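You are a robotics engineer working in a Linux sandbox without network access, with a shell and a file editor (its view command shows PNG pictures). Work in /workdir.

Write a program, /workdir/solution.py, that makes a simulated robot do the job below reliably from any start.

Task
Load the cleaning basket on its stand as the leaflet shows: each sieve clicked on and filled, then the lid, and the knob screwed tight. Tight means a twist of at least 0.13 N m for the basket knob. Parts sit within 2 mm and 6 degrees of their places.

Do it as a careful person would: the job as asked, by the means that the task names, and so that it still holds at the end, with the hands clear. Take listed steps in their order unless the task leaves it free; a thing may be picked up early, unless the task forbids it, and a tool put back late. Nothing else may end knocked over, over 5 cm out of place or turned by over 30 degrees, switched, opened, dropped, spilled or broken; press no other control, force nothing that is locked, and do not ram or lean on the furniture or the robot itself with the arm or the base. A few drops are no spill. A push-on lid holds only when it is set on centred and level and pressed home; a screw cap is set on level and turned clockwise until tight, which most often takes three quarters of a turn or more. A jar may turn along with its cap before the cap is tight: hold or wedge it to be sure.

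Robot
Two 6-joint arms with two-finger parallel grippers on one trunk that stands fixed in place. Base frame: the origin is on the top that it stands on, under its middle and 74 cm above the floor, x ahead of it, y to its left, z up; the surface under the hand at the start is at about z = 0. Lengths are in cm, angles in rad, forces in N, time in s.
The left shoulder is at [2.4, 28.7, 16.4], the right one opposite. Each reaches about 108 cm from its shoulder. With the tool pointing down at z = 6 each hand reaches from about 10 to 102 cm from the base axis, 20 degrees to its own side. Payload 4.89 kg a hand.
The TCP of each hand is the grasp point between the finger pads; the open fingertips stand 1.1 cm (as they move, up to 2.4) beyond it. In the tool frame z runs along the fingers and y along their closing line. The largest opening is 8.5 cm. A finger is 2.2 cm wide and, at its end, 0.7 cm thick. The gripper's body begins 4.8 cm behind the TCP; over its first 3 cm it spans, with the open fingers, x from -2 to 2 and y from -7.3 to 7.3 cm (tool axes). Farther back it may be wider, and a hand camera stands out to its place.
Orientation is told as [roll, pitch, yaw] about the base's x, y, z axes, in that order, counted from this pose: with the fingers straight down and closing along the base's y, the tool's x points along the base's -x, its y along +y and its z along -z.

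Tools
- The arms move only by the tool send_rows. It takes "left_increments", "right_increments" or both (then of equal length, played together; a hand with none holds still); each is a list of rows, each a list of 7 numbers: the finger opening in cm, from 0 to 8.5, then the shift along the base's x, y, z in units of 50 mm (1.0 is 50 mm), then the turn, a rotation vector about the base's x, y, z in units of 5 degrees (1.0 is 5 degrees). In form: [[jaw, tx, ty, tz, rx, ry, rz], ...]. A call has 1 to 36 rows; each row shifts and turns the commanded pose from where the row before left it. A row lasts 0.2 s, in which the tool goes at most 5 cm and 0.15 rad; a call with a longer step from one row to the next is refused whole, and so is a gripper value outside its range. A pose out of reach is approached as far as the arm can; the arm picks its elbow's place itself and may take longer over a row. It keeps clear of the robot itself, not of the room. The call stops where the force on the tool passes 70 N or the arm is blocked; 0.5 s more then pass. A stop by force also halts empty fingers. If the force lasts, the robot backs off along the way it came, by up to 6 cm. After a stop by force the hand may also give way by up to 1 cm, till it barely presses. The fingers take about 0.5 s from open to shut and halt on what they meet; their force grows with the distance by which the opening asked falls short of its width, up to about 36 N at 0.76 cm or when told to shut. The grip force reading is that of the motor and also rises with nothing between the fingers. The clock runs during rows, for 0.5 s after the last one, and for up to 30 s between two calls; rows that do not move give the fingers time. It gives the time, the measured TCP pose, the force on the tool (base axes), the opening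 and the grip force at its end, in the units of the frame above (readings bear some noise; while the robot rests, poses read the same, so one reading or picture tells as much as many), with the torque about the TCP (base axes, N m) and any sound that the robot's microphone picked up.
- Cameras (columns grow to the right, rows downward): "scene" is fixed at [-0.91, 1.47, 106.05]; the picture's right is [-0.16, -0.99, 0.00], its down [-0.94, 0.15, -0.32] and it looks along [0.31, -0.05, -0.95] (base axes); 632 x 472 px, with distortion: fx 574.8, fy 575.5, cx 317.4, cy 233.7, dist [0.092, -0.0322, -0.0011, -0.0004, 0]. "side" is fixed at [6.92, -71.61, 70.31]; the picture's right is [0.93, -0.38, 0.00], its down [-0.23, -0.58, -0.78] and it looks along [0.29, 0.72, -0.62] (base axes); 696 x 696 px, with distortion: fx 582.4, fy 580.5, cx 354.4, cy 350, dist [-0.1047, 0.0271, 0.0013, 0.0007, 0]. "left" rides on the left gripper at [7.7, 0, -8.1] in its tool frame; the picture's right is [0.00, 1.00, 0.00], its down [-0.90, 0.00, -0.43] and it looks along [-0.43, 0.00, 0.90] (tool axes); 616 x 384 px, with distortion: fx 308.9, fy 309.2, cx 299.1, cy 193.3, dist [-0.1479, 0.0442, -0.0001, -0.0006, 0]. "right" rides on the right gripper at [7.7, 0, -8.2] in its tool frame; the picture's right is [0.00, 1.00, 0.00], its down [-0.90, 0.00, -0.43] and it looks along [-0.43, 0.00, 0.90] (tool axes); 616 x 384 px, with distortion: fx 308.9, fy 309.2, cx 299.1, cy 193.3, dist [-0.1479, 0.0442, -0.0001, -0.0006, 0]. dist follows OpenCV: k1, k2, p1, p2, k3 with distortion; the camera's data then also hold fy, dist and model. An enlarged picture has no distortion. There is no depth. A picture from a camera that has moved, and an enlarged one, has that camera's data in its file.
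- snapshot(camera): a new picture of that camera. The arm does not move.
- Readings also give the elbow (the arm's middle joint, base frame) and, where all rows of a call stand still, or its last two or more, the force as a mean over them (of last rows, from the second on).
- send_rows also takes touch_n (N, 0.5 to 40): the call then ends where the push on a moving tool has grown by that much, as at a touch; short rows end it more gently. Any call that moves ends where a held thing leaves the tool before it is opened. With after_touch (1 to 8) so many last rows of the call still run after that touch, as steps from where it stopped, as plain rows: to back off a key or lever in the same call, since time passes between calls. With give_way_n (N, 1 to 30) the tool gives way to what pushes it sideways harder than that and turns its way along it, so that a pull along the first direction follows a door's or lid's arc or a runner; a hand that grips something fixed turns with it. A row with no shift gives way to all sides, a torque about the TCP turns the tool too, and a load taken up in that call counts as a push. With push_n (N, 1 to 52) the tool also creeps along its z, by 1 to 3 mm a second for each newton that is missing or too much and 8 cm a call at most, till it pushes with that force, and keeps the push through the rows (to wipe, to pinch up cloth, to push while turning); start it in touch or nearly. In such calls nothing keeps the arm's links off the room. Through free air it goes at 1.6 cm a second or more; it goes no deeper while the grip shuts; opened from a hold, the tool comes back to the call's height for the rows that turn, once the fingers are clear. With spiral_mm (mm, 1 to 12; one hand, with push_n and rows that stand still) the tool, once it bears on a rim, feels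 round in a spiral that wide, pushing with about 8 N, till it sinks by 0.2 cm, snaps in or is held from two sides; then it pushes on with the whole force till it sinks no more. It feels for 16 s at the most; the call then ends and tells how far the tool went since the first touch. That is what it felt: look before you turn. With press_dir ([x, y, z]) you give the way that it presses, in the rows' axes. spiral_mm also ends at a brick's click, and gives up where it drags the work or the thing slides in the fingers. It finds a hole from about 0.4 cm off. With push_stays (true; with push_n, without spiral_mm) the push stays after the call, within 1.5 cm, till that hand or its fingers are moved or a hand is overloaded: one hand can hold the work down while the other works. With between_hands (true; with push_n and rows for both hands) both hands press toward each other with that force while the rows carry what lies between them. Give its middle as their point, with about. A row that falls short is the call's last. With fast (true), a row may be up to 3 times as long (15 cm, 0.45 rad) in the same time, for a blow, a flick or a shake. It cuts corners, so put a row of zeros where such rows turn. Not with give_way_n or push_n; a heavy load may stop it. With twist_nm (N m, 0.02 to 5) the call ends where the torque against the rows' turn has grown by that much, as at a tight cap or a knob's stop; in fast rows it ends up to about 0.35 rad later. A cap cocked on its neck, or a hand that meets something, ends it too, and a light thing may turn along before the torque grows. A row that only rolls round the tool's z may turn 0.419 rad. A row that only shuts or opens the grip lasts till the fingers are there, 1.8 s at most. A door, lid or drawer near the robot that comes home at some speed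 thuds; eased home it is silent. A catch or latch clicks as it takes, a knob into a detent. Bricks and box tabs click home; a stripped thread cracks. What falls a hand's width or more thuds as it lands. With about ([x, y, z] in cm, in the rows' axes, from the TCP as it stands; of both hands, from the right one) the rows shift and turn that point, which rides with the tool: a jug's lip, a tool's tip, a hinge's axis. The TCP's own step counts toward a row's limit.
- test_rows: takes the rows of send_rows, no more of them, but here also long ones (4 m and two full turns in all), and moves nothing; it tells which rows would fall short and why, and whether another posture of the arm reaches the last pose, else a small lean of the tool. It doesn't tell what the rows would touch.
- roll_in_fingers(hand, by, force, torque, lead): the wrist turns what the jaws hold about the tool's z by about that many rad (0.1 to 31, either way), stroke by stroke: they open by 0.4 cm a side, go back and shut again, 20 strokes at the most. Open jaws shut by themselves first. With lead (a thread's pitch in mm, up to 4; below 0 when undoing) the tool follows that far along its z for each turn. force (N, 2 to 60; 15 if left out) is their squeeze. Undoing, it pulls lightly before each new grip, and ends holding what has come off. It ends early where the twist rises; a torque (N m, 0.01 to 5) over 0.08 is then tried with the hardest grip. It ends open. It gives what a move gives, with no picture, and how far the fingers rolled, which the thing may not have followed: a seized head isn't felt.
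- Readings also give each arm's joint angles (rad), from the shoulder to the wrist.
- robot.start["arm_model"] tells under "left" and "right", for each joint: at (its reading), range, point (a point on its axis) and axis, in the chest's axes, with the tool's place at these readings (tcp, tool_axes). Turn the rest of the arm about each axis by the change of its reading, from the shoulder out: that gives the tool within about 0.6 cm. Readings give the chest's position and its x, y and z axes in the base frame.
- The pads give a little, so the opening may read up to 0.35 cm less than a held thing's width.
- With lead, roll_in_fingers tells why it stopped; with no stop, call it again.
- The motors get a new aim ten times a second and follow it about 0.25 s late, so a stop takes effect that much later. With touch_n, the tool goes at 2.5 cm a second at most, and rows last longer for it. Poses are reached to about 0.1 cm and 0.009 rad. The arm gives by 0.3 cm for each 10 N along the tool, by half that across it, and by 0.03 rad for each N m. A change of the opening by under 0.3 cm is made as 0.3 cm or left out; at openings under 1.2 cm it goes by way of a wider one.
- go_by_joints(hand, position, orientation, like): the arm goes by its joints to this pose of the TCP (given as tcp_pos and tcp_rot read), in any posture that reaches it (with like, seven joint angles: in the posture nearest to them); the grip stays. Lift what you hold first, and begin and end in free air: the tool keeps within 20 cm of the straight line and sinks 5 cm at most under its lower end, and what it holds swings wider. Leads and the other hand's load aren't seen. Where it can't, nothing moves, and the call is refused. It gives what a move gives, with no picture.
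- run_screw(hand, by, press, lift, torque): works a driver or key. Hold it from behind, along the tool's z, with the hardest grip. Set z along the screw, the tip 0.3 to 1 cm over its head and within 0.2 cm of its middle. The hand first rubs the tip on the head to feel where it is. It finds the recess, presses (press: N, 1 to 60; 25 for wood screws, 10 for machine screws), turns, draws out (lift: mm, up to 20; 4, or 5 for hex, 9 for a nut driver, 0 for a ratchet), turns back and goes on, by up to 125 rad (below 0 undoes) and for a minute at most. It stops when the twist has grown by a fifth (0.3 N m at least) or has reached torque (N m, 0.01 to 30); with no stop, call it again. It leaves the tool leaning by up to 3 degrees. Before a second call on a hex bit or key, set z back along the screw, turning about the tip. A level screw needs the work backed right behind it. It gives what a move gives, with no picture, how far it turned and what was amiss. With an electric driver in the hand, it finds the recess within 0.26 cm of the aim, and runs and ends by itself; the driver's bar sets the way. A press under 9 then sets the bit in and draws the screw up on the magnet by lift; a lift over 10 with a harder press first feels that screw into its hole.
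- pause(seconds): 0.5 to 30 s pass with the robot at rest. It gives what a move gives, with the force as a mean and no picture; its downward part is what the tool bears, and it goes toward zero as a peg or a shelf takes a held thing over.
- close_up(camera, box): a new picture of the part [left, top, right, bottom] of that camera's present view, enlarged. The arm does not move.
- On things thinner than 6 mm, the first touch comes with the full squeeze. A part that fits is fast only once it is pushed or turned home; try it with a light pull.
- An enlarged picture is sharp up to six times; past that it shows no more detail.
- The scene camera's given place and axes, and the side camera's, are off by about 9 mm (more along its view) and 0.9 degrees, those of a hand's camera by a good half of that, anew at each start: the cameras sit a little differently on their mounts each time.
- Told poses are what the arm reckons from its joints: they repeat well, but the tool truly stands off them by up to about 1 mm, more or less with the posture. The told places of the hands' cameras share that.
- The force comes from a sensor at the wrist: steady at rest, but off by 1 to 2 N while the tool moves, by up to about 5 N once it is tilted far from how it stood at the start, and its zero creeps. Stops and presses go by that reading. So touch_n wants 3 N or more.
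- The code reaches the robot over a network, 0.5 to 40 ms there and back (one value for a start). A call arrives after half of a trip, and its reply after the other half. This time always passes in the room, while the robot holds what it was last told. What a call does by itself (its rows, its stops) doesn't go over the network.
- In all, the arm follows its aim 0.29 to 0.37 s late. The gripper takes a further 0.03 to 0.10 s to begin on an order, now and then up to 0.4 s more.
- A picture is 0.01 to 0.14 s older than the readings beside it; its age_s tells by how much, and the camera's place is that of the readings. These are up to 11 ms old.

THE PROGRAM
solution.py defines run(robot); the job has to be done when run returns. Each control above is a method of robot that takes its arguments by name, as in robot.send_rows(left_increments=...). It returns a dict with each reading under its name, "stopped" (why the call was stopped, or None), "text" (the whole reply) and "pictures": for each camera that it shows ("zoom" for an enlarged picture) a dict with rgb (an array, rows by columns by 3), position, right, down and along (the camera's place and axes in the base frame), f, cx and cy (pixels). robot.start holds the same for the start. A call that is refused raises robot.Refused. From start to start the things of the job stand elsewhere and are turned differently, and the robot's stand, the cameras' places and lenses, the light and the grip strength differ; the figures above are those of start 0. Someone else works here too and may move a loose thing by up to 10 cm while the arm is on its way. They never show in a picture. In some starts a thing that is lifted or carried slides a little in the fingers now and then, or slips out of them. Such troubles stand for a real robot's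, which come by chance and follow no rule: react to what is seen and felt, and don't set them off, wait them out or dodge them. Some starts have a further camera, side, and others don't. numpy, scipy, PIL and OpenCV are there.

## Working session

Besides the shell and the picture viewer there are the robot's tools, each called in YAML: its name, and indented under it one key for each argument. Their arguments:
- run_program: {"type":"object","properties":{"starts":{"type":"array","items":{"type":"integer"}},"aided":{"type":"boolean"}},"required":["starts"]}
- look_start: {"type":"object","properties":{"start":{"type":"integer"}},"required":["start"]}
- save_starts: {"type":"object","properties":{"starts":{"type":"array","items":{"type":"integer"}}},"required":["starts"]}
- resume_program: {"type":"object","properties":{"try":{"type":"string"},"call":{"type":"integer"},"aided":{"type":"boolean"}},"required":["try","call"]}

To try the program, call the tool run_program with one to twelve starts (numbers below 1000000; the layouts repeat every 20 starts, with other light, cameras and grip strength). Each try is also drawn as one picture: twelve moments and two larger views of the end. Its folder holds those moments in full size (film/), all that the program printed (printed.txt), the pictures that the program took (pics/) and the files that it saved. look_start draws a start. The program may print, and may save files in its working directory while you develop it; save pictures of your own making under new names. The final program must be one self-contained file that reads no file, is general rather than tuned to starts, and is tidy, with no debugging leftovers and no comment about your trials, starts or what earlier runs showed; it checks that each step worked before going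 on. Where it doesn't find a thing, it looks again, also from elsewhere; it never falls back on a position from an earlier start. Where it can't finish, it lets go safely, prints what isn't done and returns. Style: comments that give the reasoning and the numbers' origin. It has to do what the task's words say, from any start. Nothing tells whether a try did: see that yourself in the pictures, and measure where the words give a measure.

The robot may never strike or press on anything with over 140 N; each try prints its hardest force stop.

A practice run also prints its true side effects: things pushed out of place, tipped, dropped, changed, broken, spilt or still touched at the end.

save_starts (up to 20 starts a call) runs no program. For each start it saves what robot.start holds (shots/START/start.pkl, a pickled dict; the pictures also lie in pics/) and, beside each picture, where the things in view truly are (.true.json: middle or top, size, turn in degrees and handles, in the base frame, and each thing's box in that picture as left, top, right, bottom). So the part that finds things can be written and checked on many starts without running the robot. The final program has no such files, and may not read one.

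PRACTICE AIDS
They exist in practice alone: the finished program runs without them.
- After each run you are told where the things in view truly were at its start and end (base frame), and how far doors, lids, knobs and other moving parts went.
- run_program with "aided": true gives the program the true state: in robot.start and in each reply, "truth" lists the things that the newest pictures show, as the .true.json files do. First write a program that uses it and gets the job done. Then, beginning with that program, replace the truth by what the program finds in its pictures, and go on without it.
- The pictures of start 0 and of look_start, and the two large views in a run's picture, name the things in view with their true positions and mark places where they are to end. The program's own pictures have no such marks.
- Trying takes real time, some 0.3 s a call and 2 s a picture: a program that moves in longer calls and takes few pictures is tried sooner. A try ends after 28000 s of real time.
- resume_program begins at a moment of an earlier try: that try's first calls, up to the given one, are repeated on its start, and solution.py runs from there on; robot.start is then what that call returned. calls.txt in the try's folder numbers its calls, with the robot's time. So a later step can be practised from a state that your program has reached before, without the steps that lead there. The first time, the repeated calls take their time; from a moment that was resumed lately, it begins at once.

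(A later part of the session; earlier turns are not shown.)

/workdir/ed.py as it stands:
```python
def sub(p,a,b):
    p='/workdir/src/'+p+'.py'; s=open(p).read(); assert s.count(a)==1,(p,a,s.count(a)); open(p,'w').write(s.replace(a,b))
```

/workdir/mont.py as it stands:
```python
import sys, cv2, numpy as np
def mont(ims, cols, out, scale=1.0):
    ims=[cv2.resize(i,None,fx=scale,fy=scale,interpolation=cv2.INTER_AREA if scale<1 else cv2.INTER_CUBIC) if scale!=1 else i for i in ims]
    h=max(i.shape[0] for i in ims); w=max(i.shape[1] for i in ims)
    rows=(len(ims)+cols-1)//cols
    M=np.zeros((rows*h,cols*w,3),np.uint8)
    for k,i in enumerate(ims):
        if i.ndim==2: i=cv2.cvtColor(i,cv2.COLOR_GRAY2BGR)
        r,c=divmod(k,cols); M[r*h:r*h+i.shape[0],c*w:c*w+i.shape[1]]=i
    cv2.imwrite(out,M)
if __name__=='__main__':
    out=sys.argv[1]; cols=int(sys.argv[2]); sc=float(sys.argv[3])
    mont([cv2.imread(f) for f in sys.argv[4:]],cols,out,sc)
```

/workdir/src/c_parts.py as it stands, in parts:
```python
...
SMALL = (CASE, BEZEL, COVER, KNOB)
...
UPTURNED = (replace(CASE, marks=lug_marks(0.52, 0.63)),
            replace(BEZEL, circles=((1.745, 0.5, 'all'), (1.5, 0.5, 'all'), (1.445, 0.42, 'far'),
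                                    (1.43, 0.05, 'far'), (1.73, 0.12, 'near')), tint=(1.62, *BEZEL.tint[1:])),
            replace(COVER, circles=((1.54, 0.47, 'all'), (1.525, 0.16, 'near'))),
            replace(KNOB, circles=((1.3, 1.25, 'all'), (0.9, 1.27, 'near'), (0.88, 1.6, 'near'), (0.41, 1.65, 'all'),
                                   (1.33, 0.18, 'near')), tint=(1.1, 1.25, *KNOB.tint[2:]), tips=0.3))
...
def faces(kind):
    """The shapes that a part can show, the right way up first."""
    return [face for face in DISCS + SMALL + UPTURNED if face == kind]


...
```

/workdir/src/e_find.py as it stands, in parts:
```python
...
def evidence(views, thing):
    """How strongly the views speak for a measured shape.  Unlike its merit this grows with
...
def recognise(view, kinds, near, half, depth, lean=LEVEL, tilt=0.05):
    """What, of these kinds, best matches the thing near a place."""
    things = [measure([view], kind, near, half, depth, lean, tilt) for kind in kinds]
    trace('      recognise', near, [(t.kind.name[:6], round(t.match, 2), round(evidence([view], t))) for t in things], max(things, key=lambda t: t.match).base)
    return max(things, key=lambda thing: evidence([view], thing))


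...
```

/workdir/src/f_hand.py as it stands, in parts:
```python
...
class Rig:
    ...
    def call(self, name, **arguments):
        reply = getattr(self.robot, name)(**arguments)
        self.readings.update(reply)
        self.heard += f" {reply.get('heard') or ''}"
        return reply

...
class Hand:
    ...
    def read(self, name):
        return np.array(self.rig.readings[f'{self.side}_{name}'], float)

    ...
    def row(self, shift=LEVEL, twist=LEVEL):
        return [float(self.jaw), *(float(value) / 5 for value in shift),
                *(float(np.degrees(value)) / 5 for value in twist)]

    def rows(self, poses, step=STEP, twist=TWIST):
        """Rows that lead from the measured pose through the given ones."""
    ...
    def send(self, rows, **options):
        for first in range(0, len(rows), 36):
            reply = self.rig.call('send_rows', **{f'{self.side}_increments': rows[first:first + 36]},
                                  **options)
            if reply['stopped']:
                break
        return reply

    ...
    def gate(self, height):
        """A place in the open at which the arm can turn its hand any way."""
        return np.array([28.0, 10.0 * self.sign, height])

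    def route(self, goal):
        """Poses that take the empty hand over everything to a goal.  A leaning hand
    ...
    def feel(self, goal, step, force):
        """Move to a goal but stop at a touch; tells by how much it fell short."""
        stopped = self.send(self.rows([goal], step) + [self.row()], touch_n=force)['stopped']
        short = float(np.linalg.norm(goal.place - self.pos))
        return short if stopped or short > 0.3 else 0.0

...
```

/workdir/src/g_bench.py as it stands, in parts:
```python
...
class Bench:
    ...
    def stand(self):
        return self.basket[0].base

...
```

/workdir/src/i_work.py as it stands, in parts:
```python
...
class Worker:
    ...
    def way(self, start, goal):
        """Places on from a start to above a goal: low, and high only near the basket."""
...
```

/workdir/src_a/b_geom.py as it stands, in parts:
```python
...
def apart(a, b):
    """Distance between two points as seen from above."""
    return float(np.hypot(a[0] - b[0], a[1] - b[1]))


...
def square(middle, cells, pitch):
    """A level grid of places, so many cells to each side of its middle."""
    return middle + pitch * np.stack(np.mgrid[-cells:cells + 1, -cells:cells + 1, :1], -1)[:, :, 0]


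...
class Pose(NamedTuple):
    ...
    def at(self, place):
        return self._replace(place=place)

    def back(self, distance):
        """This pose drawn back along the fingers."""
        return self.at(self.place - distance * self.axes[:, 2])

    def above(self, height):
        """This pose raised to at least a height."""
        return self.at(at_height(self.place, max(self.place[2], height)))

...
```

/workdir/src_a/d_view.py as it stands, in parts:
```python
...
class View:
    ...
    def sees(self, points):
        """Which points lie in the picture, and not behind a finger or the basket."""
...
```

```bash
cd /workdir && cat src/i_work*
```

```text
# ------------------------------------------------------------------ handling

class Seat(NamedTuple):
    """Where a part goes in the basket."""
    offset: np.ndarray     # of its underside from the foot of the stand
    entry: float           # height, over the seat, of the pin, peg or ring that takes it
    slack: float           # how far over the seat it may be let go
    bearing: float = None  # how it is turned there; None for a plain round part
    yaw: float = 0.0       # of the tool


class Unfinished(Exception):
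    """A step failed in every attempt."""


class Worker:
    """Finds, takes, carries and sets down parts, with one hand at a time."""

    HOVER = 6.0  # the hand looks from this far back, where the camera has the part in full view
    LOW = 5.0    # a carried part passes over all that lies on the table at this height
    ATTEMPTS = 12

    def __init__(self, robot):
        self.rig = Rig(robot)
        self.left, self.right = Hand(self.rig, 'left'), Hand(self.rig, 'right')
        self.bench = Bench()
        self.troubles = (Setback, robot.Refused)
        self.busy = [self.left, self.right]  # hands that are not parked
        self.held = None                     # the part in the fingers, as last known
        self.last = None                     # the part last sought or let go, as it then was
        self.failed = []                     # places and yaws of the grips tried since one worked
        self.attempt = 0                     # failed attempts at the present step so far

    # ---- keeping order

    def park(self, hand):
        hand.travel(hand.rest)
        self.busy.remove(hand)

    def use(self, hand):
        """One hand works at a time; the other waits at its side of the table."""
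        for other in [other for other in self.busy if other is not hand]:
            self.park(other)
        self.busy = [hand]
        return hand

    def hands_for(self, place):
        """Both hands, the one on that side first."""
        return [self.left, self.right] if place[1] > self.bench.stand[1] / 2 else [self.right, self.left]

    def persist(self, what, step, *arguments):
        """Repeat a step until it has worked."""
        for self.attempt in range(self.ATTEMPTS):
            try:
                trace('STEP', what, self.attempt)
                return step(*arguments)
            except self.troubles as trouble:
                print(f'{what}: {trouble}')
                trace('SETBACK', what, trouble)
                self.let_go()
        raise Unfinished(what)

    def let_go(self):
        """Put down what is still held, and lift the hand clear."""
        for hand in self.busy:
            try:
                if self.holds(hand):
                    self.set_aside(hand)
            except self.troubles as trouble:
                print(f'putting down the {self.held.kind.name}: {trouble}')
                if self.holds(hand):
                    hand.feel(hand.pose.at(hand.pos - self.held.base[2] * UP), 0.4, 5)
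            self.last, self.held = self.held or self.last, None
            hand.grip(max(hand.jaw, min(hand.width + 0.6, 8.5)))
            hand.withdraw()

    # ---- looking

    def overview(self, hand, number):
        """Go to one of the places from which this hand's camera covers its side."""
        x, y, yaw = ((20, 20, 0), (30, 8, 0.5), (30, 32, 0), (22, 8, -0.5))[number % 4]
        self.use(hand).jaw = 8.5
        hand.travel(Pose(np.array([x, y * hand.sign, 36.0]), yaw * hand.sign))

    def survey(self, hand, number=0):
        self.overview(hand, number)
        self.bench.survey(hand)

    def two_views(self, hand, poses, place, half):
        """Looks from both sides, which tell a part's height and lean as well as its place."""
        hand.jaw, views = 8.5, []
        for pose in poses:
            close_by = apart(hand.pos, place) < 7 and not hand.pose.leaning and not pose.leaning
            hand.go(*([pose] if views or close_by else hand.route(pose)))
            views.append(self.bench.look(hand, place + UP / 2, half))
        return views

    def rummage(self, kind, place):
        """Look for a part that fell near a place, however it lies."""
        hand = self.use(self.hands_for(place)[0])
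        for yaw, pitch in (((0, 0.7, -0.7)[self.attempt % 3], 0), (-0.6 * hand.sign, 0.45), (-0.9 * hand.sign, 0.8)):
            poses = lookouts(place, hand.CRUISE, yaw, pitch)
            if hand.reaches(hand.route(poses[0]) + poses[1:]):
                self.bench.pick_out(self.two_views(hand, poses, place, kind.radius + 5.5), kind, place)
                return

    def searches(self, kind):
        """The looks that may turn up a part of this kind, the likeliest first."""
        bench = self.bench
        lost = self.last.base if self.last and self.last.kind == kind else None
        floor = [(self.rummage, kind, disc.base) for disc in bench.discs[-1:]]
        hands = self.hands_for(bench.stand if lost is None else lost)
        if lost is not None and apart(lost, bench.stand) < RED.radius + kind.radius:
            yield from floor
        yield self.survey, hands[0], 0
        if lost is not None:
            yield self.rummage, kind, at_height(lost, 0)
        for number in range(1, 8):
            yield self.survey, hands[number % 2], number // 2
        yield from floor
        bench.unclear.sort(key=lambda place: apart(place, bench.stand if lost is None else lost))
        for place in bench.unclear[:12]:
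            yield self.rummage, kind, place

    def find(self, kind):
        """A loose part of this kind.  All of them are tracked down first, as one that
        fell may be lying in the way."""
        for search, *arguments in self.searches(kind):
            if not self.bench.lacks(kind):
                break
            try:
                search(*arguments)
            except self.troubles as trouble:
                print(f'looking for a {kind.name}: {trouble}')
                self.let_go()
        things = [thing for thing in self.bench.loose if thing.kind == kind]
        if not things:
            raise Setback(f'no {kind.name} is to be seen')
        # One that lies on something else comes first; one that gave trouble may wait.
        things = [thing for thing in things if thing.base[2] > 2] or things
        things.sort(key=lambda thing: apart(thing.base, self.bench.stand))
        return things[self.attempt // 2 % len(things)]

    # ---- taking

    def plan(self, thing):
        """The hand and the grip with which to take a part."""
        obstacles, costs = self.bench.obstacles(thing), []
        failed = np.array([yaw for place, yaw in self.failed if apart(place, thing.base) < 1])
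        for grip in grips_for(thing):
            gap = clearance(grip.pose(thing), grip.opening, obstacles)
            # The hand's model errs on the large side, and the last of the way is felt,
            # so where nothing else has helped a tighter place is tried.
            if gap > -0.3 - 0.1 * self.attempt:
                # With no yaw the camera is on the robot's side, away from the leaflet;
                # after a failure other yaws give other sights and footholds.
                aim = 0.3 * abs(grip.yaw) + 2 * np.exp(-(wrap(grip.yaw - failed, np.pi) / 0.4) ** 2).sum()
                costs.append((aim + 2 * max(0, 1 - gap) - 20 * min(gap, 0) + grip.bother(thing), grip))
        for margin in (1.0, 0.3):  # of reach, so that a closer look can't spoil the grip
            for hand in self.hands_for(thing.base):
                self.use(hand)
                for cost, grip in sorted(costs):
                    pose, hand.jaw = grip.pose(thing), grip.opening
                    beyond = pose.at(pose.back(-margin).place - [margin / 2, 0, 0])
                    if hand.reaches(hand.route(pose.back(self.HOVER)) + [pose, beyond]):
                        trace('plan', hand.side, np.array(grip), thing.base, thing.lean, 'gap', clearance(pose, grip.opening, obstacles), cost)
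                        return hand, grip
        self.bench.forget(thing)
        raise Setback(f'no grip reaches the {thing.kind.name}')

    def take(self, thing):
        """Grip a loose part; returns the hand and its grip."""
        kind, bench, self.last = thing.kind, self.bench, thing
        hand, grip = self.plan(thing)
        self.failed.append((thing.base, grip.yaw))
        hand.travel(grip.pose(thing).back(self.HOVER))
        # It may have been moved while the arm was on its way.
        bench.forget(thing)
        view = bench.look(hand, thing.base + UP / 2, kind.radius + 1.8)
        shapes = faces(kind)[:1] if thing.on_post else faces(kind)
        seen = recognise(view, shapes, thing.base, 1.0, 0.5, thing.tipped, 0.15)
        trace('seen', kind.name, seen.base, seen.lean, seen.bearing, seen.match, 'UPTURNED' * seen.upturned)
        if not is_clear([view], seen, 0.42):
            raise Setback(f'the {kind.name} is not where it was')
        bench.note(seen)
        spin = wrap(seen.bearing - thing.bearing, np.pi) if kind == CASE and grip.leeway < 1 else 0
        grip = grip._replace(yaw=grip.yaw + spin)
        pose = grip.pose(seen)
        if (abs(spin) > 0.3 or np.linalg.norm(seen.lean - thing.lean) > 0.25
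                or not hand.reaches([pose.back(4.0), pose.back(-0.3)])):
            raise Setback(f'the {kind.name} needs another grip')
        hand.go(pose.back(4.0))
        # Off its post, a flat part is only held if the tips skim the ground, so they feel for that.
        past = 0.35 if kind in THREEFOLD and not seen.on_post else 0.0
        short = hand.feel(pose.back(0.5), 0.45, 5)
        short = short + 0.5 + past if short else hand.feel(pose.back(-past), 0.12, 5)
        bench.forget(seen)
        if short - past > 0.35:
            raise Setback(f'the fingers met something above the {kind.name}')
        # The tips swing down as they shut, and would jam on whatever they have touched.
        swing = tip_reach(grip.width) - tip_reach(grip.opening) + 0.03
        hand.settle(pose.back(max(short - past + swing, 0) if short else 0))
        view = bench.look(hand, seen.base + UP / 2, kind.radius + 0.8)
        last = measure([view], seen.kind, seen.base, 0.6, 0.2, seen.tipped)
        trace('last', last.base - seen.base, last.lean, last.match, 'short', short)
        if last.match < 0.33 or apart(last.base, seen.base) > 0.35:
            raise Setback(f'the {kind.name} is not between the fingers')
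        hand.grip(0)
        bench.touched = True
        if abs(hand.width - grip.width) > grip.leeway:
            raise Setback(f'the fingers closed to {hand.width:.1f} cm on the {kind.name}')
        if seen.base[2] < 0.4:
            bench.bare |= bench.under(seen, 1.2)
        elif seen.on_post:
            bench.posts.append(Thing(POSTS[0], at_height(seen.base, POST_HEIGHT)))
        self.held, self.failed = seen, []
        return hand, grip

    def fetch(self, kind):
        """Get a part the right way up into a grip that serves, by way of the open table if need be."""
        thing = self.find(kind)
        for _ in range(4):
            hand, grip = self.take(thing)
            # Which face of a small part is up shows for certain only where it lies level in the open.
            if grip.serves(kind) and (kind in DISCS or self.held.base[2] < 2 and self.held.tilt < 0.1):
                if not self.held.upturned:
                    return hand
                hand = self.turn_over(hand)
            thing = self.set_aside(hand)
        raise Setback(f'no good grip on the {kind.name}')

    # ---- carrying

    def holds(self, hand):
        return self.held is not None and hand.width > self.held.kind.width / 2

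    def shift(self, hand, places, yaw=None, bearing=None):
        """Carry the held part through places.  It is levelled and turned on the
        last leg if a yaw is given."""
        poses = [hand.pose.at(hand.pos + place - self.held.base) for place in places]
        moved = replace(self.held, base=places[-1])
        if yaw is not None:
            poses[-1], moved = bring(hand, self.held, places[-1], yaw, bearing)
        before = hand.pos
        try:
            hand.go(*poses, step=3.0)
        except Setback:
            self.held = replace(self.held, base=self.held.base + hand.pos - before)
            raise
        self.held = moved

    def lift_off(self, hand):
        """Places through which the held part gets clear of what is round it."""
        bench, base, radius = self.bench, self.held.base, self.held.kind.radius
        droop = radius * np.sin(self.held.tilt)
        if bench.holds(base):
            return [at_height(base, max(bench.top + 0.8 + droop, base[2]))]
        way = [base + 0.6 * UP]
        distance, needed = apart(base, bench.stand), RED.radius + radius + 0.5
        if bench.discs and distance < needed:  # out from under the basket first
            way.append(at_height(bench.stand + (base - bench.stand) * needed / distance, way[0][2]))
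        return way + [hand.pose.at(way[-1]).clear(self.LOW + droop).place]

    def way(self, start, goal):
        """Places on from a start to above a goal: low, and high only near the basket."""
        wide = RED.radius + max(self.held.kind.radius + 2.5, 6.0)  # room for the part and the fingers
        near = [place for place in np.linspace(start, goal, 40) if apart(place, self.bench.stand) < wide]
        high = max(self.bench.top + 0.8 + self.held.kind.radius * np.sin(self.held.tilt), start[2])
        if not near:
            return [at_height(goal, start[2])]
        return [at_height(near[0], start[2]), at_height(near[0], high), at_height(goal, high)]

    def in_fingers(self, hand):
        """Measure the held part anew, as it may have slid; tells whether it showed well."""
        kind, guess = self.held.kind, self.held
        if not self.holds(hand):
            raise Setback(f'the {kind.name} slipped out')
        view = hand.look(guess.base + UP / 2, kind.radius + 1.3)
        seen = measure([view], kind, guess.base, 0.9, 0.7, guess.tipped, 0.2)
        trace('in_fingers', kind.name, seen.base - guess.base, seen.lean, wrap(seen.bearing - guess.bearing, 2 * np.pi / kind.folds), seen.match, hand.width)
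        if kind == CASE and abs(hand.width - kind.width) < 0.2:
            seen.bearing = hand.pose.yaw + np.pi / 2  # the pads hold its lugs truer than a picture tells
        self.held = seen if seen.match > 0.35 else guess
        return seen.match > 0.35

    def lower(self, hand, place, seat):
        """Let the held part down onto a place, feeling the way; tells whether it got there."""
        start, held = bring(hand, self.held, place + (seat.entry + 0.3) * UP, hand.pose.yaw, seat.bearing)
        if not hand.feel(start, 0.4, 5):
            hand.settle(start)
            # It is pressed 0.1 cm past its seat, which the arm's give takes up.
            hand.feel(start.at(start.place - (seat.entry + 0.4) * UP), 0.12, 6)
        self.held = replace(held, base=held.base + hand.pos - start.place)
        trace('lowered', self.held.kind.name, self.held.base - place, hand.read('contact_force'))
        if not self.holds(hand):
            raise Setback(f'the {held.kind.name} slipped out')
        return self.held.base[2] - place[2] < seat.slack

    def release(self, hand):
        """Open only a little, so as not to touch what is round it, and draw back."""
        self.last, self.held = self.held, None
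        hand.grip(hand.width + 0.5)
        hand.go(hand.pose.back(self.HOVER))

    def set_aside(self, hand):
        """Put the held part on a free spot of the table where an upright hand can take it."""
        self.shift(hand, self.lift_off(hand))
        self.in_fingers(hand)
        obstacles, yaw, tried = self.bench.obstacles(None), hand.pose.yaw, []
        for spot in self.bench.free_spots(self.held):
            if any(apart(spot, place) < 3 for place in tried):
                continue
            tried.append(spot)
            way = self.way(self.held.base, spot)
            there, thing = bring(hand, self.held, spot, yaw)
            upright = Pose(spot + [-1.0, 0, 1.7])
            room = min(clearance(pose, hand.width + 1, obstacles) for pose in (there, upright))
            if room < 0.3 or not hand.reaches(
                    [there.at(there.place + way[-1] - spot), there.back(-0.7), there.clear(hand.CRUISE),
                     upright.clear(hand.CRUISE), upright]):
                continue
            trace('spot', spot)
            self.shift(hand, way, yaw)
            if self.lower(hand, spot, Seat(LEVEL, 0.6, 0.8)):
                self.release(hand)
                self.bench.note(thing)
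                return thing
            self.shift(hand, way[-1:])
        raise Setback('no free spot on the table')

    def turn_over(self, hand):
        """Pass the held part to the other hand, which takes it from its other face; returns that hand."""
        self.shift(hand, self.lift_off(hand))
        self.in_fingers(hand)
        kind, other = self.held.kind, self.left if hand is self.right else self.right
        middle = (self.held.base + kind.height / 2 * UP - hand.pos) @ hand.axes  # in the tool frame
        # Its depth in the fingers is known to 0.2 cm and the two arms agree about as well,
        # so the other hand's tips go past it by both.
        depth, meeting = tip_reach(kind.width) - kind.height / 2 - 0.4, hand.meeting
        try:
            hand.go(hand.pose.clear(meeting.place[2]), Pose(meeting.place, meeting.yaw),
                    meeting.at(meeting.place - meeting.axes @ middle), step=3.0)
            other.jaw = kind.width + 2
            other.go(other.meeting.back(depth + 3))
            if other.feel(other.meeting.back(depth), 0.4, 5):
                raise Setback('the hands touched each other')
            other.grip(0)
            trace('passed', other.width, other.read('contact_force'), hand.read('contact_force'), hand.width)
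            if abs(other.width - kind.width) > 0.9:  # across its lugs a case is 0.7 cm narrower
                raise Setback(f'the {other.side} hand missed the {kind.name}')
            hand, other, kind, middle = other, hand, faces(kind)[not self.held.upturned], depth * UP
        finally:
            self.busy = [hand]
            other.grip(kind.width + 2)
            other.go(other.pose.back(self.HOVER), other.rest)
            hand.go(hand.pose._replace(lean=LEVEL), step=3.0)
            self.held = Thing(kind, hand.pos + hand.axes @ middle - kind.height / 2 * UP)
        return hand

    def put(self, hand, seat):
        """Carry the held part to the basket and lower it onto its seat."""
        kind, place = self.held.kind, hand.stand + seat.offset
        way = self.lift_off(hand)
        way += self.way(way[-1], place)
        self.shift(hand, way, seat.yaw, seat.bearing)
        for _ in range(3):
            if not self.in_fingers(hand):
                raise Setback(f'the {kind.name} does not sit as it should in the fingers')
            if self.lower(hand, place, seat):
                return
            self.shift(hand, way[-1:])
        raise Setback(f'the {kind.name} would not go onto its seat')
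```

```bash
cd /workdir && cat src/j_job* dev.py dev_drop.py dev_up.py dp.py; cat lg.sh ed.py
```

```text
# ----------------------------------------------------------------------- job

class Job(Worker):
    """The leaflet's steps."""

    def __init__(self, robot):
        super().__init__(robot)
        self.tight = False

    def find_stand(self, hand):
        if self.bench.basket:
            self.use(hand).calibrate(self.bench.stand)
            return
        self.overview(hand, self.attempt)
        spots = detect([hand.look()], STAND.circles, np.array([28.0, 0, 0]), 24, 0.15, 0.2)
        if not spots:
            raise Setback('no stand in sight')
        # Where the best match has failed twice, the next best gets its turn.
        bearing = hand.calibrate(spots[self.attempt // 2 % len(spots)][1])
        self.bench.basket.append(Thing(STAND, hand.stand, LEVEL, bearing))

    def make_room(self):
        """Move parts off from where the basket will leave no room for a hand.  This only
        eases later steps, so it is given up at the third failure."""
        for thing in list(self.bench.loose if self.attempt < 3 else []):
            if not thing.kind.pegs and apart(thing.base, self.bench.stand) < 11.5:
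                self.set_aside(self.take(thing)[0])

    def inspect(self, kind, seat):
        """The part as it lies at its seat, or None if it isn't there."""
        hand = self.busy[0]
        place = hand.stand + seat.offset
        views = self.two_views(hand, lookouts(place, place[2] + 9, seat.yaw), place, kind.radius + 1.5)
        thing = measure(views, kind, place + 0.2 * UP, 0.5, 0.4, tilt=0.2)
        trace('inspect', kind.name, thing.base - place, thing.lean, thing.match, off_colour(views[0], thing), seat.bearing is not None and np.degrees(wrap(thing.bearing - seat.bearing, 2 * np.pi / kind.folds)))
        # The rim of the sieve below gives a missing lid a match of about 0.4.
        return thing if is_clear(views, thing, 0.55 if kind in DISCS else 0.35) else None

    def seated(self, kind, seat):
        """Whether the part sits within the task's 2 mm and 6 degrees.  Its height and turn
        are measured less truly than that, but a part that is not down is off by far more."""
        thing = self.inspect(kind, seat)
        if thing is None:
            return False
        self.bench.note(thing)
        turned = 0 if seat.bearing is None else wrap(thing.bearing - seat.bearing, 2 * np.pi / kind.folds)
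        off = thing.base - self.busy[0].stand - seat.offset
        if np.hypot(*off[:2]) > 0.2 or abs(off[2]) > 0.27 or thing.tilt > 0.09 or abs(turned) > 0.12:
            return False
        self.bench.forget(thing)
        self.bench.basket.append(thing)
        return True

    def vacant(self, kind, seats):
        """Those of the seats that a fresh look shows to lack their part."""
        self.bench.basket = [thing for thing in self.bench.basket if thing.kind != kind]
        return [seat for seat in seats if not self.seated(kind, seat)]

    def load(self, kind, *seats):
        """Get a part of this kind onto each of the seats."""
        for seat in self.vacant(kind, seats) if self.attempt else seats:
            hand = self.fetch(kind)
            self.put(hand, seat)
            self.release(hand)
            if not self.seated(kind, seat):
                raise Setback('it is not on its seat')
        # A part that fell, or the hand that fetched it out, may have jolted the others.
        if self.attempt and len(seats) > 1 and self.vacant(kind, seats):
            raise Setback('one was jolted off its seat')

    def mount(self, sieve, seat):
        """Set a sieve on, and press it home with the fingers on its hub either side of its pin."""
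        self.load(sieve, seat)
        hand = self.busy[0]
        if not self.rig.clicked:
            shoulder = Pose(hand.stand + seat.offset + (2.45 + tip_reach(1.25)) * UP, hand.pose.yaw)
            hand.jaw = 2.6
            hand.go(shoulder.back(2.2))
            hand.grip(1.25)
            hand.go(shoulder.back(0.3))
            hand.settle(shoulder.back(0.3))
            hand.feel(shoulder.back(-0.4), 0.1, 4)
            push = min(35 + 3 * self.attempt, 50)  # push fits take up to 30 N
            hand.send([hand.row()] * 10, push_n=push)
            # That bends the fingers in round the pin, so before they rise they are
            # relieved (the arm gives 0.03 cm a newton) and opened.
            hand.send([hand.row(0.03 * push * UP), hand.row()])
            hand.grip(2.6)
            hand.go(shoulder.back(4.0))
        if self.vacant(sieve, [seat]):
            raise Setback('it is not on its seat')
        if not self.rig.clicked:
            raise Setback('no click was heard')

    def screw(self, hand):
        """Turn the knob down its stud, stroke by stroke, until it is tight."""
        pitch, step, firm, zeros = 0.095, 0.4, 0, []
        middle = hand.easy_yaw(hand.stand)
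        # The pads hold the knurl at this height all the way down the thread.
        around = Pose(hand.stand + 12.75 * UP, hand.pose.yaw)
        for _ in range(14):  # it needs about six turns, and a stroke makes three quarters of one
            hand.grip(KNOB.width + 0.8)
            hand.go(around._replace(yaw=hand.pose.yaw))
            zeros.append(hand.read('wrist_torque')[2])
            hand.send([hand.row(twist=0.4 * UP)] * int((middle + 2.7 - hand.pose.yaw) / 0.4) + [hand.row()])
            hand.settle(around)
            zeros.append(hand.read('wrist_torque')[2])
            hand.grip(0)
            if abs(hand.width - KNOB.width) > 0.25:
                raise Setback('the knob is not on its stud')
            # The stud is part of the top sieve, and under a lasting twist the sieves creep
            # round on their pins.  So each step is quick, and the twist is read after it.
            while hand.pose.yaw - step > middle - 2.7:
                hand.send([hand.row(-pitch * step / (2 * np.pi) * UP, -step * UP)])
                twist = hand.read('wrist_torque')[2] - np.median(zeros)
                trace('twist', twist, float(np.median(zeros)), step)
                # 0.13 N m is asked for, and a reading is good to 0.015.
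                firm += twist > 0.144
                if twist > 0.164 or firm == 2:
                    self.tight = True
                    return
                # On the lid the twist grows by 0.3 N m a radian.
                step = float(np.clip((0.19 - twist) / 0.3, 0.15, 0.4))
        raise Setback('the knob does not get tight')

    def close(self, start, home):
        """Start the knob on its stud, unless it is there already, and screw it down."""
        hand = self.busy[0]
        if not self.tight:
            knob = self.inspect(KNOB, home) if self.attempt else None
            if knob and apart(knob.base, hand.stand) < 0.25 and knob.tilt < 0.15:
                hand.go(Pose(hand.stand + 18.0 * UP))
            else:
                hand = self.fetch(KNOB)
                self.put(hand, start)
                # Half a turn under a light push makes the thread take.
                hand.send([hand.row()] * 3, push_n=4)
                self.last, self.held = self.held, None
                count = int((hand.pose.yaw - hand.easy_yaw(hand.stand) + 2.7) / 0.4)
                hand.send([hand.row(-0.006 * UP, -0.4 * UP)] * count + [hand.row()])
            self.screw(hand)
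            self.release(hand)
        if not self.seated(KNOB, home):
            raise Setback('it is not down on the lid')

    def work(self):
        for hand in (self.left, self.right):
            self.persist('finding the stand', self.find_stand, hand)
            self.persist('looking round', self.survey, hand)
        screws = self.bench.basket[0].bearing
        # Each sieve, its part, and the height, entry and slack of that part's seats.
        layers = ((RED, CASE, 0.25, 1.15, 0.5), (YELLOW, BEZEL, 0.25, 0.95, 0.68), (BLUE, COVER, 0.3, 0.4, 0.7))
        for level, (sieve, part, floor, entry, slack) in enumerate(layers):
            self.persist('making room', self.make_room)
            # The stand is 2.2 cm high and a sieve adds 2.3.  The seats line up with the stand's
            # screws, but for the 0.012 rad by which the knob's twist will turn each joint back.
            seat = Seat((2.2 + 2.3 * level) * UP, 0.85, 0.45, screws + 0.012 * (level + 1))
            self.rig.heard = ''
            self.persist(f'clicking on the {sieve.name}', self.mount, sieve, seat)
            # The fingers have room only along the wall, and that is how a case's lugs go too.
            seats = [Seat(seat.offset + SEAT_RADIUS * heading(angle) + floor * UP, entry, slack,
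                          angle + np.pi / 2 if part.marks else None, wrap(angle, np.pi))
                     for angle in self.bench.basket[-1].bearing + THIRD * np.arange(3)]
            self.persist(f'putting in the {part.name}s', self.load, part, *seats)
        self.persist('setting on the lid', self.load, LID, Seat(9.1 * UP, 2.1, 0.5))
        self.persist('screwing on the knob', self.close, Seat(10.7 * UP, 0.5, 0.25), Seat(10.2 * UP, 0.0, 0.0))


def run(robot):
    job = Job(robot)
    try:
        job.work()
        print('The basket is loaded and its knob is tight.')
    except Unfinished as step:
        print(f'Not done: {step}, and the steps after it.')
    for hand in list(job.busy):
        try:
            job.park(hand)
        except job.troubles as trouble:
            print(f'The {hand.side} hand is not parked: {trouble}')


# ---- development hooks (not part of the final program)
import pickle, time, sys
_LOG=open('log.txt','w'); _N=[0]; _RIG=[None]
np.set_printoptions(precision=3,suppress=True,linewidth=200)
def trace(*a):
    t=_RIG[0].readings.get('t') if _RIG[0] else 0
    _LOG.write(f'{t:6.1f} '+' '.join(f'{x:.3f}' if isinstance(x,float) else str(x) for x in a)+'\n'); _LOG.flush()
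_call=Rig.call
def _c(self,name,**k):
    _RIG[0]=self; r=_call(self,name,**k)
    if name=='send_rows':
        for s in('left','right'):
            if s+'_increments' in k:
                extra=[l[:170] for l in r['text'].split('\n') if l and not l.startswith(('left_','right_','chest','t:','left joints','right joints'))]
                trace('   .',s[0],len(k[s+'_increments']),{a:b for a,b in k.items() if 'incr' not in a} or '',r[s+'_tcp_pos'],r[s+'_tcp_rot'],'F',r[s+'_contact_force'],'Tz',r[s+'_wrist_torque'][2],'w',r[s+'_grip_width'],r[s+'_grip_force'],extra or '')
    return r
Rig.call=_c
_vinit=View.__init__
def _v(self,picture,origin,axes,tool=None):
    _vinit(self,picture,origin,axes,tool); self.n=None
    if _RIG[0] is not None and any(picture is p for p in _RIG[0].readings.get('pictures',{}).values()) and picture is not getattr(_v,'last',None) and not any(picture is p for p in _RIG[0].robot.start['pictures'].values()):
        _v.last=picture; _N[0]+=1; self.n=_N[0]; f=sys._getframe(1); names=[]
        while f and len(names)<5: names.append(f.f_code.co_name); f=f.f_back
        names=[n for n in names if n not in('view','look','<listcomp>','<genexpr>')][:1]
        d={k:v for k,v in picture.items() if k!='rgb'}; d['jpg']=cv2.imencode('.jpg',picture['rgb'][...,::-1],[1,96,cv2.IMWRITE_JPEG_SAMPLING_FACTOR,cv2.IMWRITE_JPEG_SAMPLING_FACTOR_444])[1]
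        pickle.dump(dict(pic=d,origin=origin,axes=axes,tool=tool,truth=_RIG[0].readings.get('truth'),tag=names[0],note=getattr(trace,'note',''),t=_RIG[0].readings.get('t')),open(f'v{_N[0]:03d}.pkl','wb'))
        trace('   view',_N[0],names[0])
View.__init__=_v

# ---- development only: drop parts on purpose
_rng=[None]
_shift=Worker.shift
def _s(self,hand,places,yaw=None,bearing=None):
    if _rng[0] is None: _rng[0]=np.random.default_rng(int(self.rig.robot.start['pictures']['scene']['rgb'].sum())%100000)
    name=self.held.kind.name
    if yaw is None or apart(places[-1],self.bench.stand)>5 or DROP.get(name,0)<=0 or apart(self.held.base,self.bench.stand)<3: return _shift(self,hand,places,yaw,bearing)
    DROP[name]-=1
    poses=[hand.pose.at(hand.pos+place-self.held.base) for place in places]
    poses[-1],moved=bring(hand,self.held,places[-1],yaw,bearing)
    rows=hand.rows(poses,3.0)+[hand.row()]*2; i=int(_rng[0].integers(2,len(rows)-2))
    for r in rows[i:]: r[0]=min(hand.width+2.0,8.5)
    before=hand.pos; hand.send(rows[:i+2]); hand.grip(0)
    self.held=replace(self.held,base=self.held.base+hand.pos-before)
    trace('DROPPED',name,i,len(rows),self.held.base)
    raise Setback('dropped on purpose')
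Worker.shift=_s
def _truth(self,kind):
    trace('   truth',[(t['centre'],t.get('tilt',0)) for t in self.rig.readings.get('truth') or [] if 'centre' in t and (kind.name.split()[0] if 'sieve' in kind.name else kind.name.split()[-1]) in t['name']])
_rum=Worker.rummage
def _r(self,kind,place):
    trace.note=(kind.name,place.tolist(),[(t.kind.name,t.base.tolist()) for t in self.bench.loose+self.bench.basket],[(d.kind.name,d.base.tolist()) for d in self.bench.discs])
    trace('RUMMAGE',kind.name,place)
    try: _rum(self,kind,place)
    finally: trace.note=''
    _truth(self,kind)
Worker.rummage=_r
_find=Worker.find
def _f(self,kind):
    try: thing=_find(self,kind); trace('found',kind.name,thing.base,thing.lean,thing.match); _truth(self,kind); return thing
    except Setback: raise Unfinished('lost '+kind.name)
Worker.find=_f
Worker.ATTEMPTS=8
if SKIP:
    _load=Job.load
    Job.load=lambda self,kind,*seats: None if kind in THREEFOLD else _load(self,kind,*seats)
    def _stop(self,hand): hand.grip(3.5); self.release(hand); raise Unfinished('enough')
    Job.screw=_stop

# ---- development only: drop parts upside down
_put=Worker.put
def _p(self,hand,seat):
    name=self.held.kind.name
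    if FLIP.get(name,0)<=0 or self.attempt>2*sum(1 for _ in range(3)) or getattr(self,'_just',False):
        self._just=False; return _put(self,hand,seat)
    FLIP[name]-=1; self._just=True; rng=_rng[0]; bench=self.bench
    hand=self.turn_over(hand); self.shift(hand,[at_height(self.held.base,15)],0.0)
    posts=[t.base[:2] for t in bench.loose if t.on_post]+[p.base[:2] for p in bench.posts]
    m,size,a=cv2.minAreaRect(np.float32(posts)); C=cv2.boxPoints((m,np.add(size,6.0),a))
    for _ in range(60):
        where=rng.choice(['edge','edge','board','basket']); i=rng.integers(4); u=rng.random()
        if where=='edge': p=at_height(C[i]*u+C[i-1]*(1-u)+rng.normal(0,.6,2),3.5)
        elif where=='board': p=at_height(np.array(m)+rng.uniform(-7,7,2),3.5)
        else: p=at_height(bench.stand[:2]+rng.uniform(-2.8,2.8,2),bench.top+0.8)
        if (where=='basket' or apart(p,bench.stand)>11) and bench.within(p+[3,0,0]) and hand.reaches([Pose(at_height(p,17)),Pose(p+1.5*UP)]) and clearance(Pose(p+2*UP),5.5,bench.obstacles(None))>0.2: break
    self.shift(hand,[at_height(p,15),p]); hand.grip(hand.width+1.5); hand.go(hand.pose.back(3)); hand.grip(0)
    trace('DROPPED upside down',name,where,p)
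    raise Setback('dropped on purpose')
Worker.put=_p
Worker.ATTEMPTS=12
DROP={}; SKIP=False; FLIP={'steel case':2,'gold bezel':2,'copper cover':3,'basket knob':1}
#!/bin/bash
# log without rows, views, twists, recognise
grep -vE '^ *[0-9]+\.[0-9] +(\. |view |twist |recognise )' runs/$1/log.txt
def sub(p,a,b):
    p='/workdir/src/'+p+'.py'; s=open(p).read(); assert s.count(a)==1,(p,a,s.count(a)); open(p,'w').write(s.replace(a,b))
```

```bash
cd /workdir && cp -r src src_b && cat > /tmp/e1.py <<'EOF'
import sys; sys.path.insert(0,'/workdir')
from ed import sub
sub('e_find','''    return max(things, key=lambda thing: evidence([view], thing))
''','''    judge = evidence if any(thing.upturned for thing in things) else merit
    return max(things, key=lambda thing: judge([view], thing))
''')
sub('e_find','''        # An edge that is there scores 0.6 or more, one that isn't about 0.1.
''','''        # An edge that is there scores 0.6 or more, one that is only near by up to 0.4.
''')
sub('e_find','total -= 0.35 * view','total -= 0.45 * view')
sub('g_bench','''                in_view = wide.sees(square(thing.base, 1, thing.kind.radius)).all()
                if in_view and not any(''','''                in_view = wide.sees(square(thing.base, 1, thing.kind.radius)).all() and apart(thing.base, middle) < 28
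                if in_view and not any(''')
sub('g_bench','''                shapes = [face for kind in kinds for face in faces(kind)] if self.touched else kinds
                thing = recognise(view, shapes, spot, 1.2, depth)
                done.append(spot)
                # A level part shows two thirds of its edges or more, a tilted one about a third.
''','''                thing = recognise(view, kinds, spot, 1.2, depth)
                done.append(spot)
                # A level part shows two thirds of its edges or more, a tilted or upturned one about a third.
                if self.touched and kinds is SMALL and 0.25 < thing.match < 0.6:
                    thing = recognise(view, (thing.kind, *UPTURNED), spot, 1.2, depth)
''')
sub('f_hand','''    def reaches(self, poses):
        """Whether the arm can follow these poses; nothing moves.  It has to stay a hand's and a
        camera's width from where the other hand rests, and keep its wrist, 22 cm behind the
        fingers, from leaning over the leaflet."""
        if any(apart(pose.place, self.rest.place * [1, -1, 1]) < 19 or pose.back(22).place[0] > self.stand[0] + 30
               for pose in poses):
            return False
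        reply = self.rig.robot.test_rows(**{f'{self.side}_increments': self.rows(poses, 30.0, 0.8)})
        return f'{self.side} hand would fall short' not in reply
''','''    def follows(self, poses):
        """Whether the arm can follow these poses; nothing moves."""
        reply = self.rig.robot.test_rows(**{f'{self.side}_increments': self.rows(poses, 30.0, 0.8)})
        return f'{self.side} hand would fall short' not in reply

    def reaches(self, poses):
        """Whether it can do so a hand's and a camera's width from where the other hand rests,
        and without its wrist, 22 cm behind the fingers, leaning over the leaflet."""
        return all(apart(pose.place, self.rest.place * [1, -1, 1]) > 19 and pose.back(22).place[0] < self.stand[0] + 30
                   for pose in poses) and self.follows(poses)
''')
sub('f_hand','''            self.feel(self.pose.at(self.gate(self.CRUISE + 5)), 2.0, 10)
''','''            self.feel(self.pose.at(self.gate(self.CRUISE + 5)), 2.0, 10)
        if not self.follows(self.route(self.rest)):
            # From some poses the robot's own body bars the straight way.  A move by the
            # joints gets round that, but may sink by 5 cm, so it begins high up.
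            self.send(self.rows([self.pose.above(self.rest.place[2])]) + [self.row()])
            with suppress(self.rig.robot.Refused):
                self.rig.call('go_by_joints', hand=self.side, position=self.rest.place.tolist(),
                              orientation=[0, 0, 0], like=self.posture)
''')
sub('f_hand','''        self.plain = rig.robot.start['pictures'][side]
''','''        self.posture = self.read('joint angles').tolist()  # an easy one, with the elbow up
        self.plain = rig.robot.start['pictures'][side]
''')
sub('a_head','from dataclasses import','from contextlib import suppress\nfrom dataclasses import')
EOF
python /tmp/e1.py && cat dev_stuck.py && cat h4.py | head -60 && cat off.py
```

```text
def _work(self):
    r,l=self.right,self.left; r.stand=l.stand=np.array([30.5,0,0.]); rb=self.rig.robot
    home=list(r.read('joint angles')); print('keys',[k for k in rb.start if 'right' in k])
    l.travel(l.rest); r.travel(r.rest)
    def test(poses,*a): 
        t=rb.test_rows(right_increments=r.rows(poses,*a)); print('  test',a,str(t)[:260].replace('\n',' | '))
    def attempt(name,f):
        try: f(); print(name,'ok',r.pos,r.read('joint angles'))
        except Exception as e: print(name,'FAILED',repr(e)[:300],r.pos,r.read('joint angles'))
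    def joints(): self.rig.call('go_by_joints',hand='right',position=[float(v) for v in r.rest.place],orientation=[0,0,0],like=home)
    for way in ('rows','joints'):
        r.travel(Pose(np.array([32.38,-39.22,17]),-0.7)); attempt('out',lambda:r.go(Pose(np.array([24.69,-48.4,17]),-0.7)))
        goal=Grip(0.087,0.6,3.2).pose(Thing(CASE,np.array([33.6,0,8.5]))).back(6)
        for a in ((30,0.8),(10,0.8),(4.5,0.14)): test(r.route(goal)[:3],*a)
        attempt('route',lambda:r.go(*r.route(goal)[:2]))
        attempt(way,(lambda:r.go(r.rest)) if way=='rows' else joints)
    R=Rotation.from_euler('xyz',[0.012,-0.831,-0.802]).as_matrix()@tool_axes(0); lean=lean_of(-R[:,2])
    p=Pose(np.array([33.97,14.97,9.4]),-0.8,lean)
    r.go(p.at(r.gate(20)),p.at(np.array([37.16,11.88,14])),p)
    for a in ((30,0.8),(4.5,0.14)): test([p.clear(20)],*a)
    attempt('lean out',lambda:r.go(p.clear(20)))
    attempt('joints',joints)
Job.work=_work
from off import *
from multiprocessing import Pool
import re
ALL=SMALL+UPTURNED
def one(a):
    f,spot=a; v=load(f)
    res=[measure([v],k,spot,1.2,1.1,tilt=0.05) for k in ALL]
    ev=[evidence([v],t) for t in res]; t=res[int(np.argmax(ev))]; u=res[6]
    sight=u.base-v.origin; sh=u.base+sight*(POST_HEIGHT-u.base[2])/sight[2]
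    pm=max(measure([v], post, sh, 1.1, 0.3).match for post in POSTS)
    old=max(res[:4],key=lambda t:merit([v],t))
    return f,spot,t.kind.name,t.upturned,t.match,max(ev),is_clear([v],t,0.6),old.kind.name,is_clear([v],old,0.6),u.match,pm,u.base[2],float(np.linalg.norm(hue(v,u,*u.kind.tint[:2])-hue(v,u,0.6,0.2)))
if __name__=='__main__':
    jobs=[]
    for lf in sorted(glob.glob('/workdir/runs/02[2-6]*/log.txt')+glob.glob('/workdir/runs/031_start3/log.txt')):
        L=open(lf).read().split('\n')
        for a,b in zip(L,L[1:]):
            if 'survey' in a and 'view' in a and 'recognise' in b and float(a.split()[0])>200:
                m=[float(x) for x in re.findall(r"', ([-0-9.]+),",b)]
                f=lf[:-7]+f'v{int(a.split()[2]):03d}.pkl'
                if max(m)>0.4 and 'steel' in b and os.path.exists(f): jobs.append((f,np.array(b.split('[')[1].split(']')[0].split(),float)))
    print(len(jobs)); jobs=jobs[::max(1,len(jobs)//70)]
    R=Pool(2).map(one,jobs); pickle.dump(R,open('h4.pkl','wb'))
    for r in R: print(r[0].split('runs/')[1][:-4],r[1][:2].round(0),*[f'{x:.2f}' if isinstance(x,float) else str(x)[:6] for x in r[2:]])
import glob,pickle,time,sys,os
for f in sorted(glob.glob('/workdir/src/[a-y]_*.py')): exec(open(f).read())
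from mont import mont
np.set_printoptions(precision=3,suppress=True,linewidth=200)
def trace(*a): print(*a)
def load(f):
    d=pickle.load(open(f,'rb')); p=dict(d['pic']); p['rgb']=cv2.imdecode(p['jpg'],1)[...,::-1].copy()
    v=View(p,d['origin'],d['axes'],d['tool']); v.d=d; v.f=f; v.note=d['note']; v.tag=d['tag']; v.truth=d['truth']; return v
def views(pat,note=None,tag=None):
    for f in sorted(glob.glob(f'/workdir/runs/{pat}/v*.pkl')):
        d=pickle.load(open(f,'rb'))
        if (note is None or d['note'] in note) and (tag is None or d['tag'] in tag): yield load(f)
def bgr(v,txt=None):
    im=v.rgb[...,::-1].copy(); cv2.putText(im,txt or v.f.split('runs/')[1][:-4]+' '+v.tag,(3,14),0,.5,(255,255,255),1); return im
def drawn(v,circles,base,lean=(0,0,0),im=None,col=(255,0,255)):
    im=bgr(v) if im is None else im; P=outline(v,circles,base,lean)[0]@turn(lean).T+base
    for u,s in zip(v.project(P),v.sees(P)):
        if s: cv2.circle(im,(int(round(u[0])),int(round(u[1]))),1,col,-1)
    return im
```

```bash
cd /workdir && ls runs | tail -20; cat runs/033*/log.txt | grep -v view | tail -40 | cut -c1-260
```

```text
027_start65
027_start66
027_start67
027_start68
027_start69
028_start0
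029_start0
030_start0
030_start64
031_start1
031_start2
031_start3
031_start5
031_start8
031_start9
032_start70
032_start71
032_start72
033_start70
033_start72
   3.5    . l 14  [35.9, 33.95, 28.04] [-0.002, 0.0, 0.0] F [0.1, -0.3, 0.1] Tz -0.010 w 8.520 0.100 ['head pan, tilt: [-0.038, 1.166]']
   7.1    . r 15  [35.96, -33.94, 28.01] [0.001, 0.002, -0.002] F [-0.1, 0.2, 0.3] Tz 0.000 w 8.520 0.000 ['head pan, tilt: [-0.038, 1.166]']
   8.9    . r 6  [32.4, -39.27, 17.01] [0.002, 0.002, -0.698] F [0.1, 0.4, 0.8] Tz 0.000 w 8.520 0.000 ['head pan, tilt: [-0.038, 1.166]']
  10.3    . r 4  [24.72, -48.38, 16.98] [0.0, -0.007, -0.696] F [0.9, 0.0, -0.2] Tz -0.010 w 8.520 0.000 ['head pan, tilt: [-0.038, 1.166]']
  11.3    . r 11  [24.73, -47.61, 16.98] [-0.009, 0.004, -0.686] F [0.2, -0.4, 0.1] Tz 0.000 w 8.520 0.000 ["right hand out of reach, approached as far as the arm can: row 2 (row 2: the arm would meet the robot's body; short by 3.5 cm and 0.087 rad)", 'head pa
  13.1    . r 6  [36.03, -34.0, 28.04] [-0.005, 0.005, 0.0] F [-0.2, -0.1, -0.3] Tz -0.010 w 8.520 0.000 ['head pan, tilt: [-0.038, 1.166]']
  15.1    . r 7  [32.35, -39.24, 16.95] [0.005, -0.003, -0.7] F [0.2, 0.5, 0.6] Tz 0.000 w 8.520 0.200 ['head pan, tilt: [-0.038, 1.166]']
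  16.6    . r 4  [24.68, -48.31, 17.03] [-0.001, -0.004, -0.698] F [0.5, 0.1, -0.3] Tz 0.000 w 8.520 0.000 ['head pan, tilt: [-0.038, 1.166]']
  17.4    . r 10  [24.76, -47.48, 17.02] [-0.012, 0.012, -0.679] F [0.2, -0.6, -0.2] Tz 0.000 w 8.520 0.100 ["right hand out of reach, approached as far as the arm can: row 1 (row 1: the arm would meet the robot's body; short by 3.3 cm and 0.087 rad)", 'head p
  23.3    . r 18  [33.93, 14.92, 9.39] [0.014, -0.831, -0.806] F [0.5, -2.2, 0.9] Tz 0.110 w 8.520 0.100 ['head pan, tilt: [-0.038, 1.166]']
  24.8    . r 5  [27.92, 21.05, 17.27] [0.012, -0.831, -0.804] F [0.9, -2.5, 0.3] Tz 0.070 w 8.520 0.000 ['right hand out of reach, approached as far as the arm can: row 4 (row 4: the arm would meet the other arm; short by 3.9 cm and 0.0 rad)', 'head pan, tilt
  29.3    . l 2  [36.01, 33.98, 27.93] [0.0, 0.0, 0.0] F [-0.3, -0.5, -0.4] Tz 0.000 w 8.520 0.100 ['head pan, tilt: [-0.038, 1.166]']
  30.3    . r 2  [35.99, -33.99, 28.0] [-0.002, 0.0, 0.006] F [0.4, 0.6, 0.4] Tz 0.000 w 8.520 0.100 ['head pan, tilt: [-0.038, 1.166]']
   3.3    . l 13  [35.9, 34.03, 27.97] [-0.002, 0.0, 0.0] F [0.4, 0.1, 0.6] Tz -0.020 w 8.520 0.100 
   7.2    . r 16  [35.93, -34.03, 27.99] [0.002, 0.0, 0.0] F [0.1, 0.2, -0.1] Tz -0.010 w 8.520 0.100 
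   9.3    . r 7  [32.46, -39.21, 17.01] [-0.005, -0.002, -0.7] F [0.2, -0.1, 0.0] Tz 0.000 w 8.520 0.100 
  10.8    . r 4  [24.67, -48.32, 17.01] [0.006, 0.002, -0.698] F [0.3, -0.1, 0.1] Tz 0.000 w 8.520 0.100 
  11.8    . r 10  [24.72, -47.34, 17.0] [-0.007, 0.014, -0.677] F [0.0, -0.5, 0.0] Tz 0.010 w 8.520 0.000 ["right hand out of reach, approached as far as the arm can: row 1 (row 1: the arm would meet the robot's body; short by 3.2 cm and 0.087 rad)"]
  13.7    . r 6  [36.04, -33.89, 28.03] [-0.002, 0.004, 0.0] F [-0.2, -0.5, -0.2] Tz -0.010 w 8.520 0.000 
  15.8    . r 7  [32.39, -39.29, 16.95] [-0.002, -0.005, -0.701] F [0.3, 0.0, 0.4] Tz -0.010 w 8.520 0.200 
  17.3    . r 4  [24.7, -48.37, 17.0] [0.0, 0.0, -0.698] F [0.3, 0.2, -0.1] Tz 0.000 w 8.520 0.000 
  18.2    . r 10  [24.72, -47.19, 17.01] [-0.011, 0.014, -0.672] F [0.1, -0.4, 0.2] Tz -0.010 w 8.520 0.100 ["right hand out of reach, approached as far as the arm can: row 1 (row 1: the arm would meet the robot's body; short by 3.1 cm and 0.087 rad)"]
  24.3    . r 18  [33.98, 14.91, 9.4] [0.017, -0.832, -0.81] F [2.1, -1.9, -1.9] Tz -0.100 w 8.520 0.000 
  25.7    . r 5  [28.06, 20.86, 16.96] [0.017, -0.832, -0.81] F [1.8, -1.9, -1.8] Tz -0.090 w 8.520 0.000 ['right hand out of reach, approached as far as the arm can: row 3 (row 3: the arm would meet the other arm; short by 0.5 cm and 0.0 rad)']
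  30.4    . l 2  [36.03, 33.99, 27.99] [0.0, 0.0, 0.0] F [0.4, 0.5, 0.5] Tz -0.010 w 8.520 0.000 
  31.5    . r 2  [35.97, -34.04, 28.03] [0.002, -0.007, 0.005] F [0.2, 0.1, 0.2] Tz 0.010 w 8.520 0.100 
```

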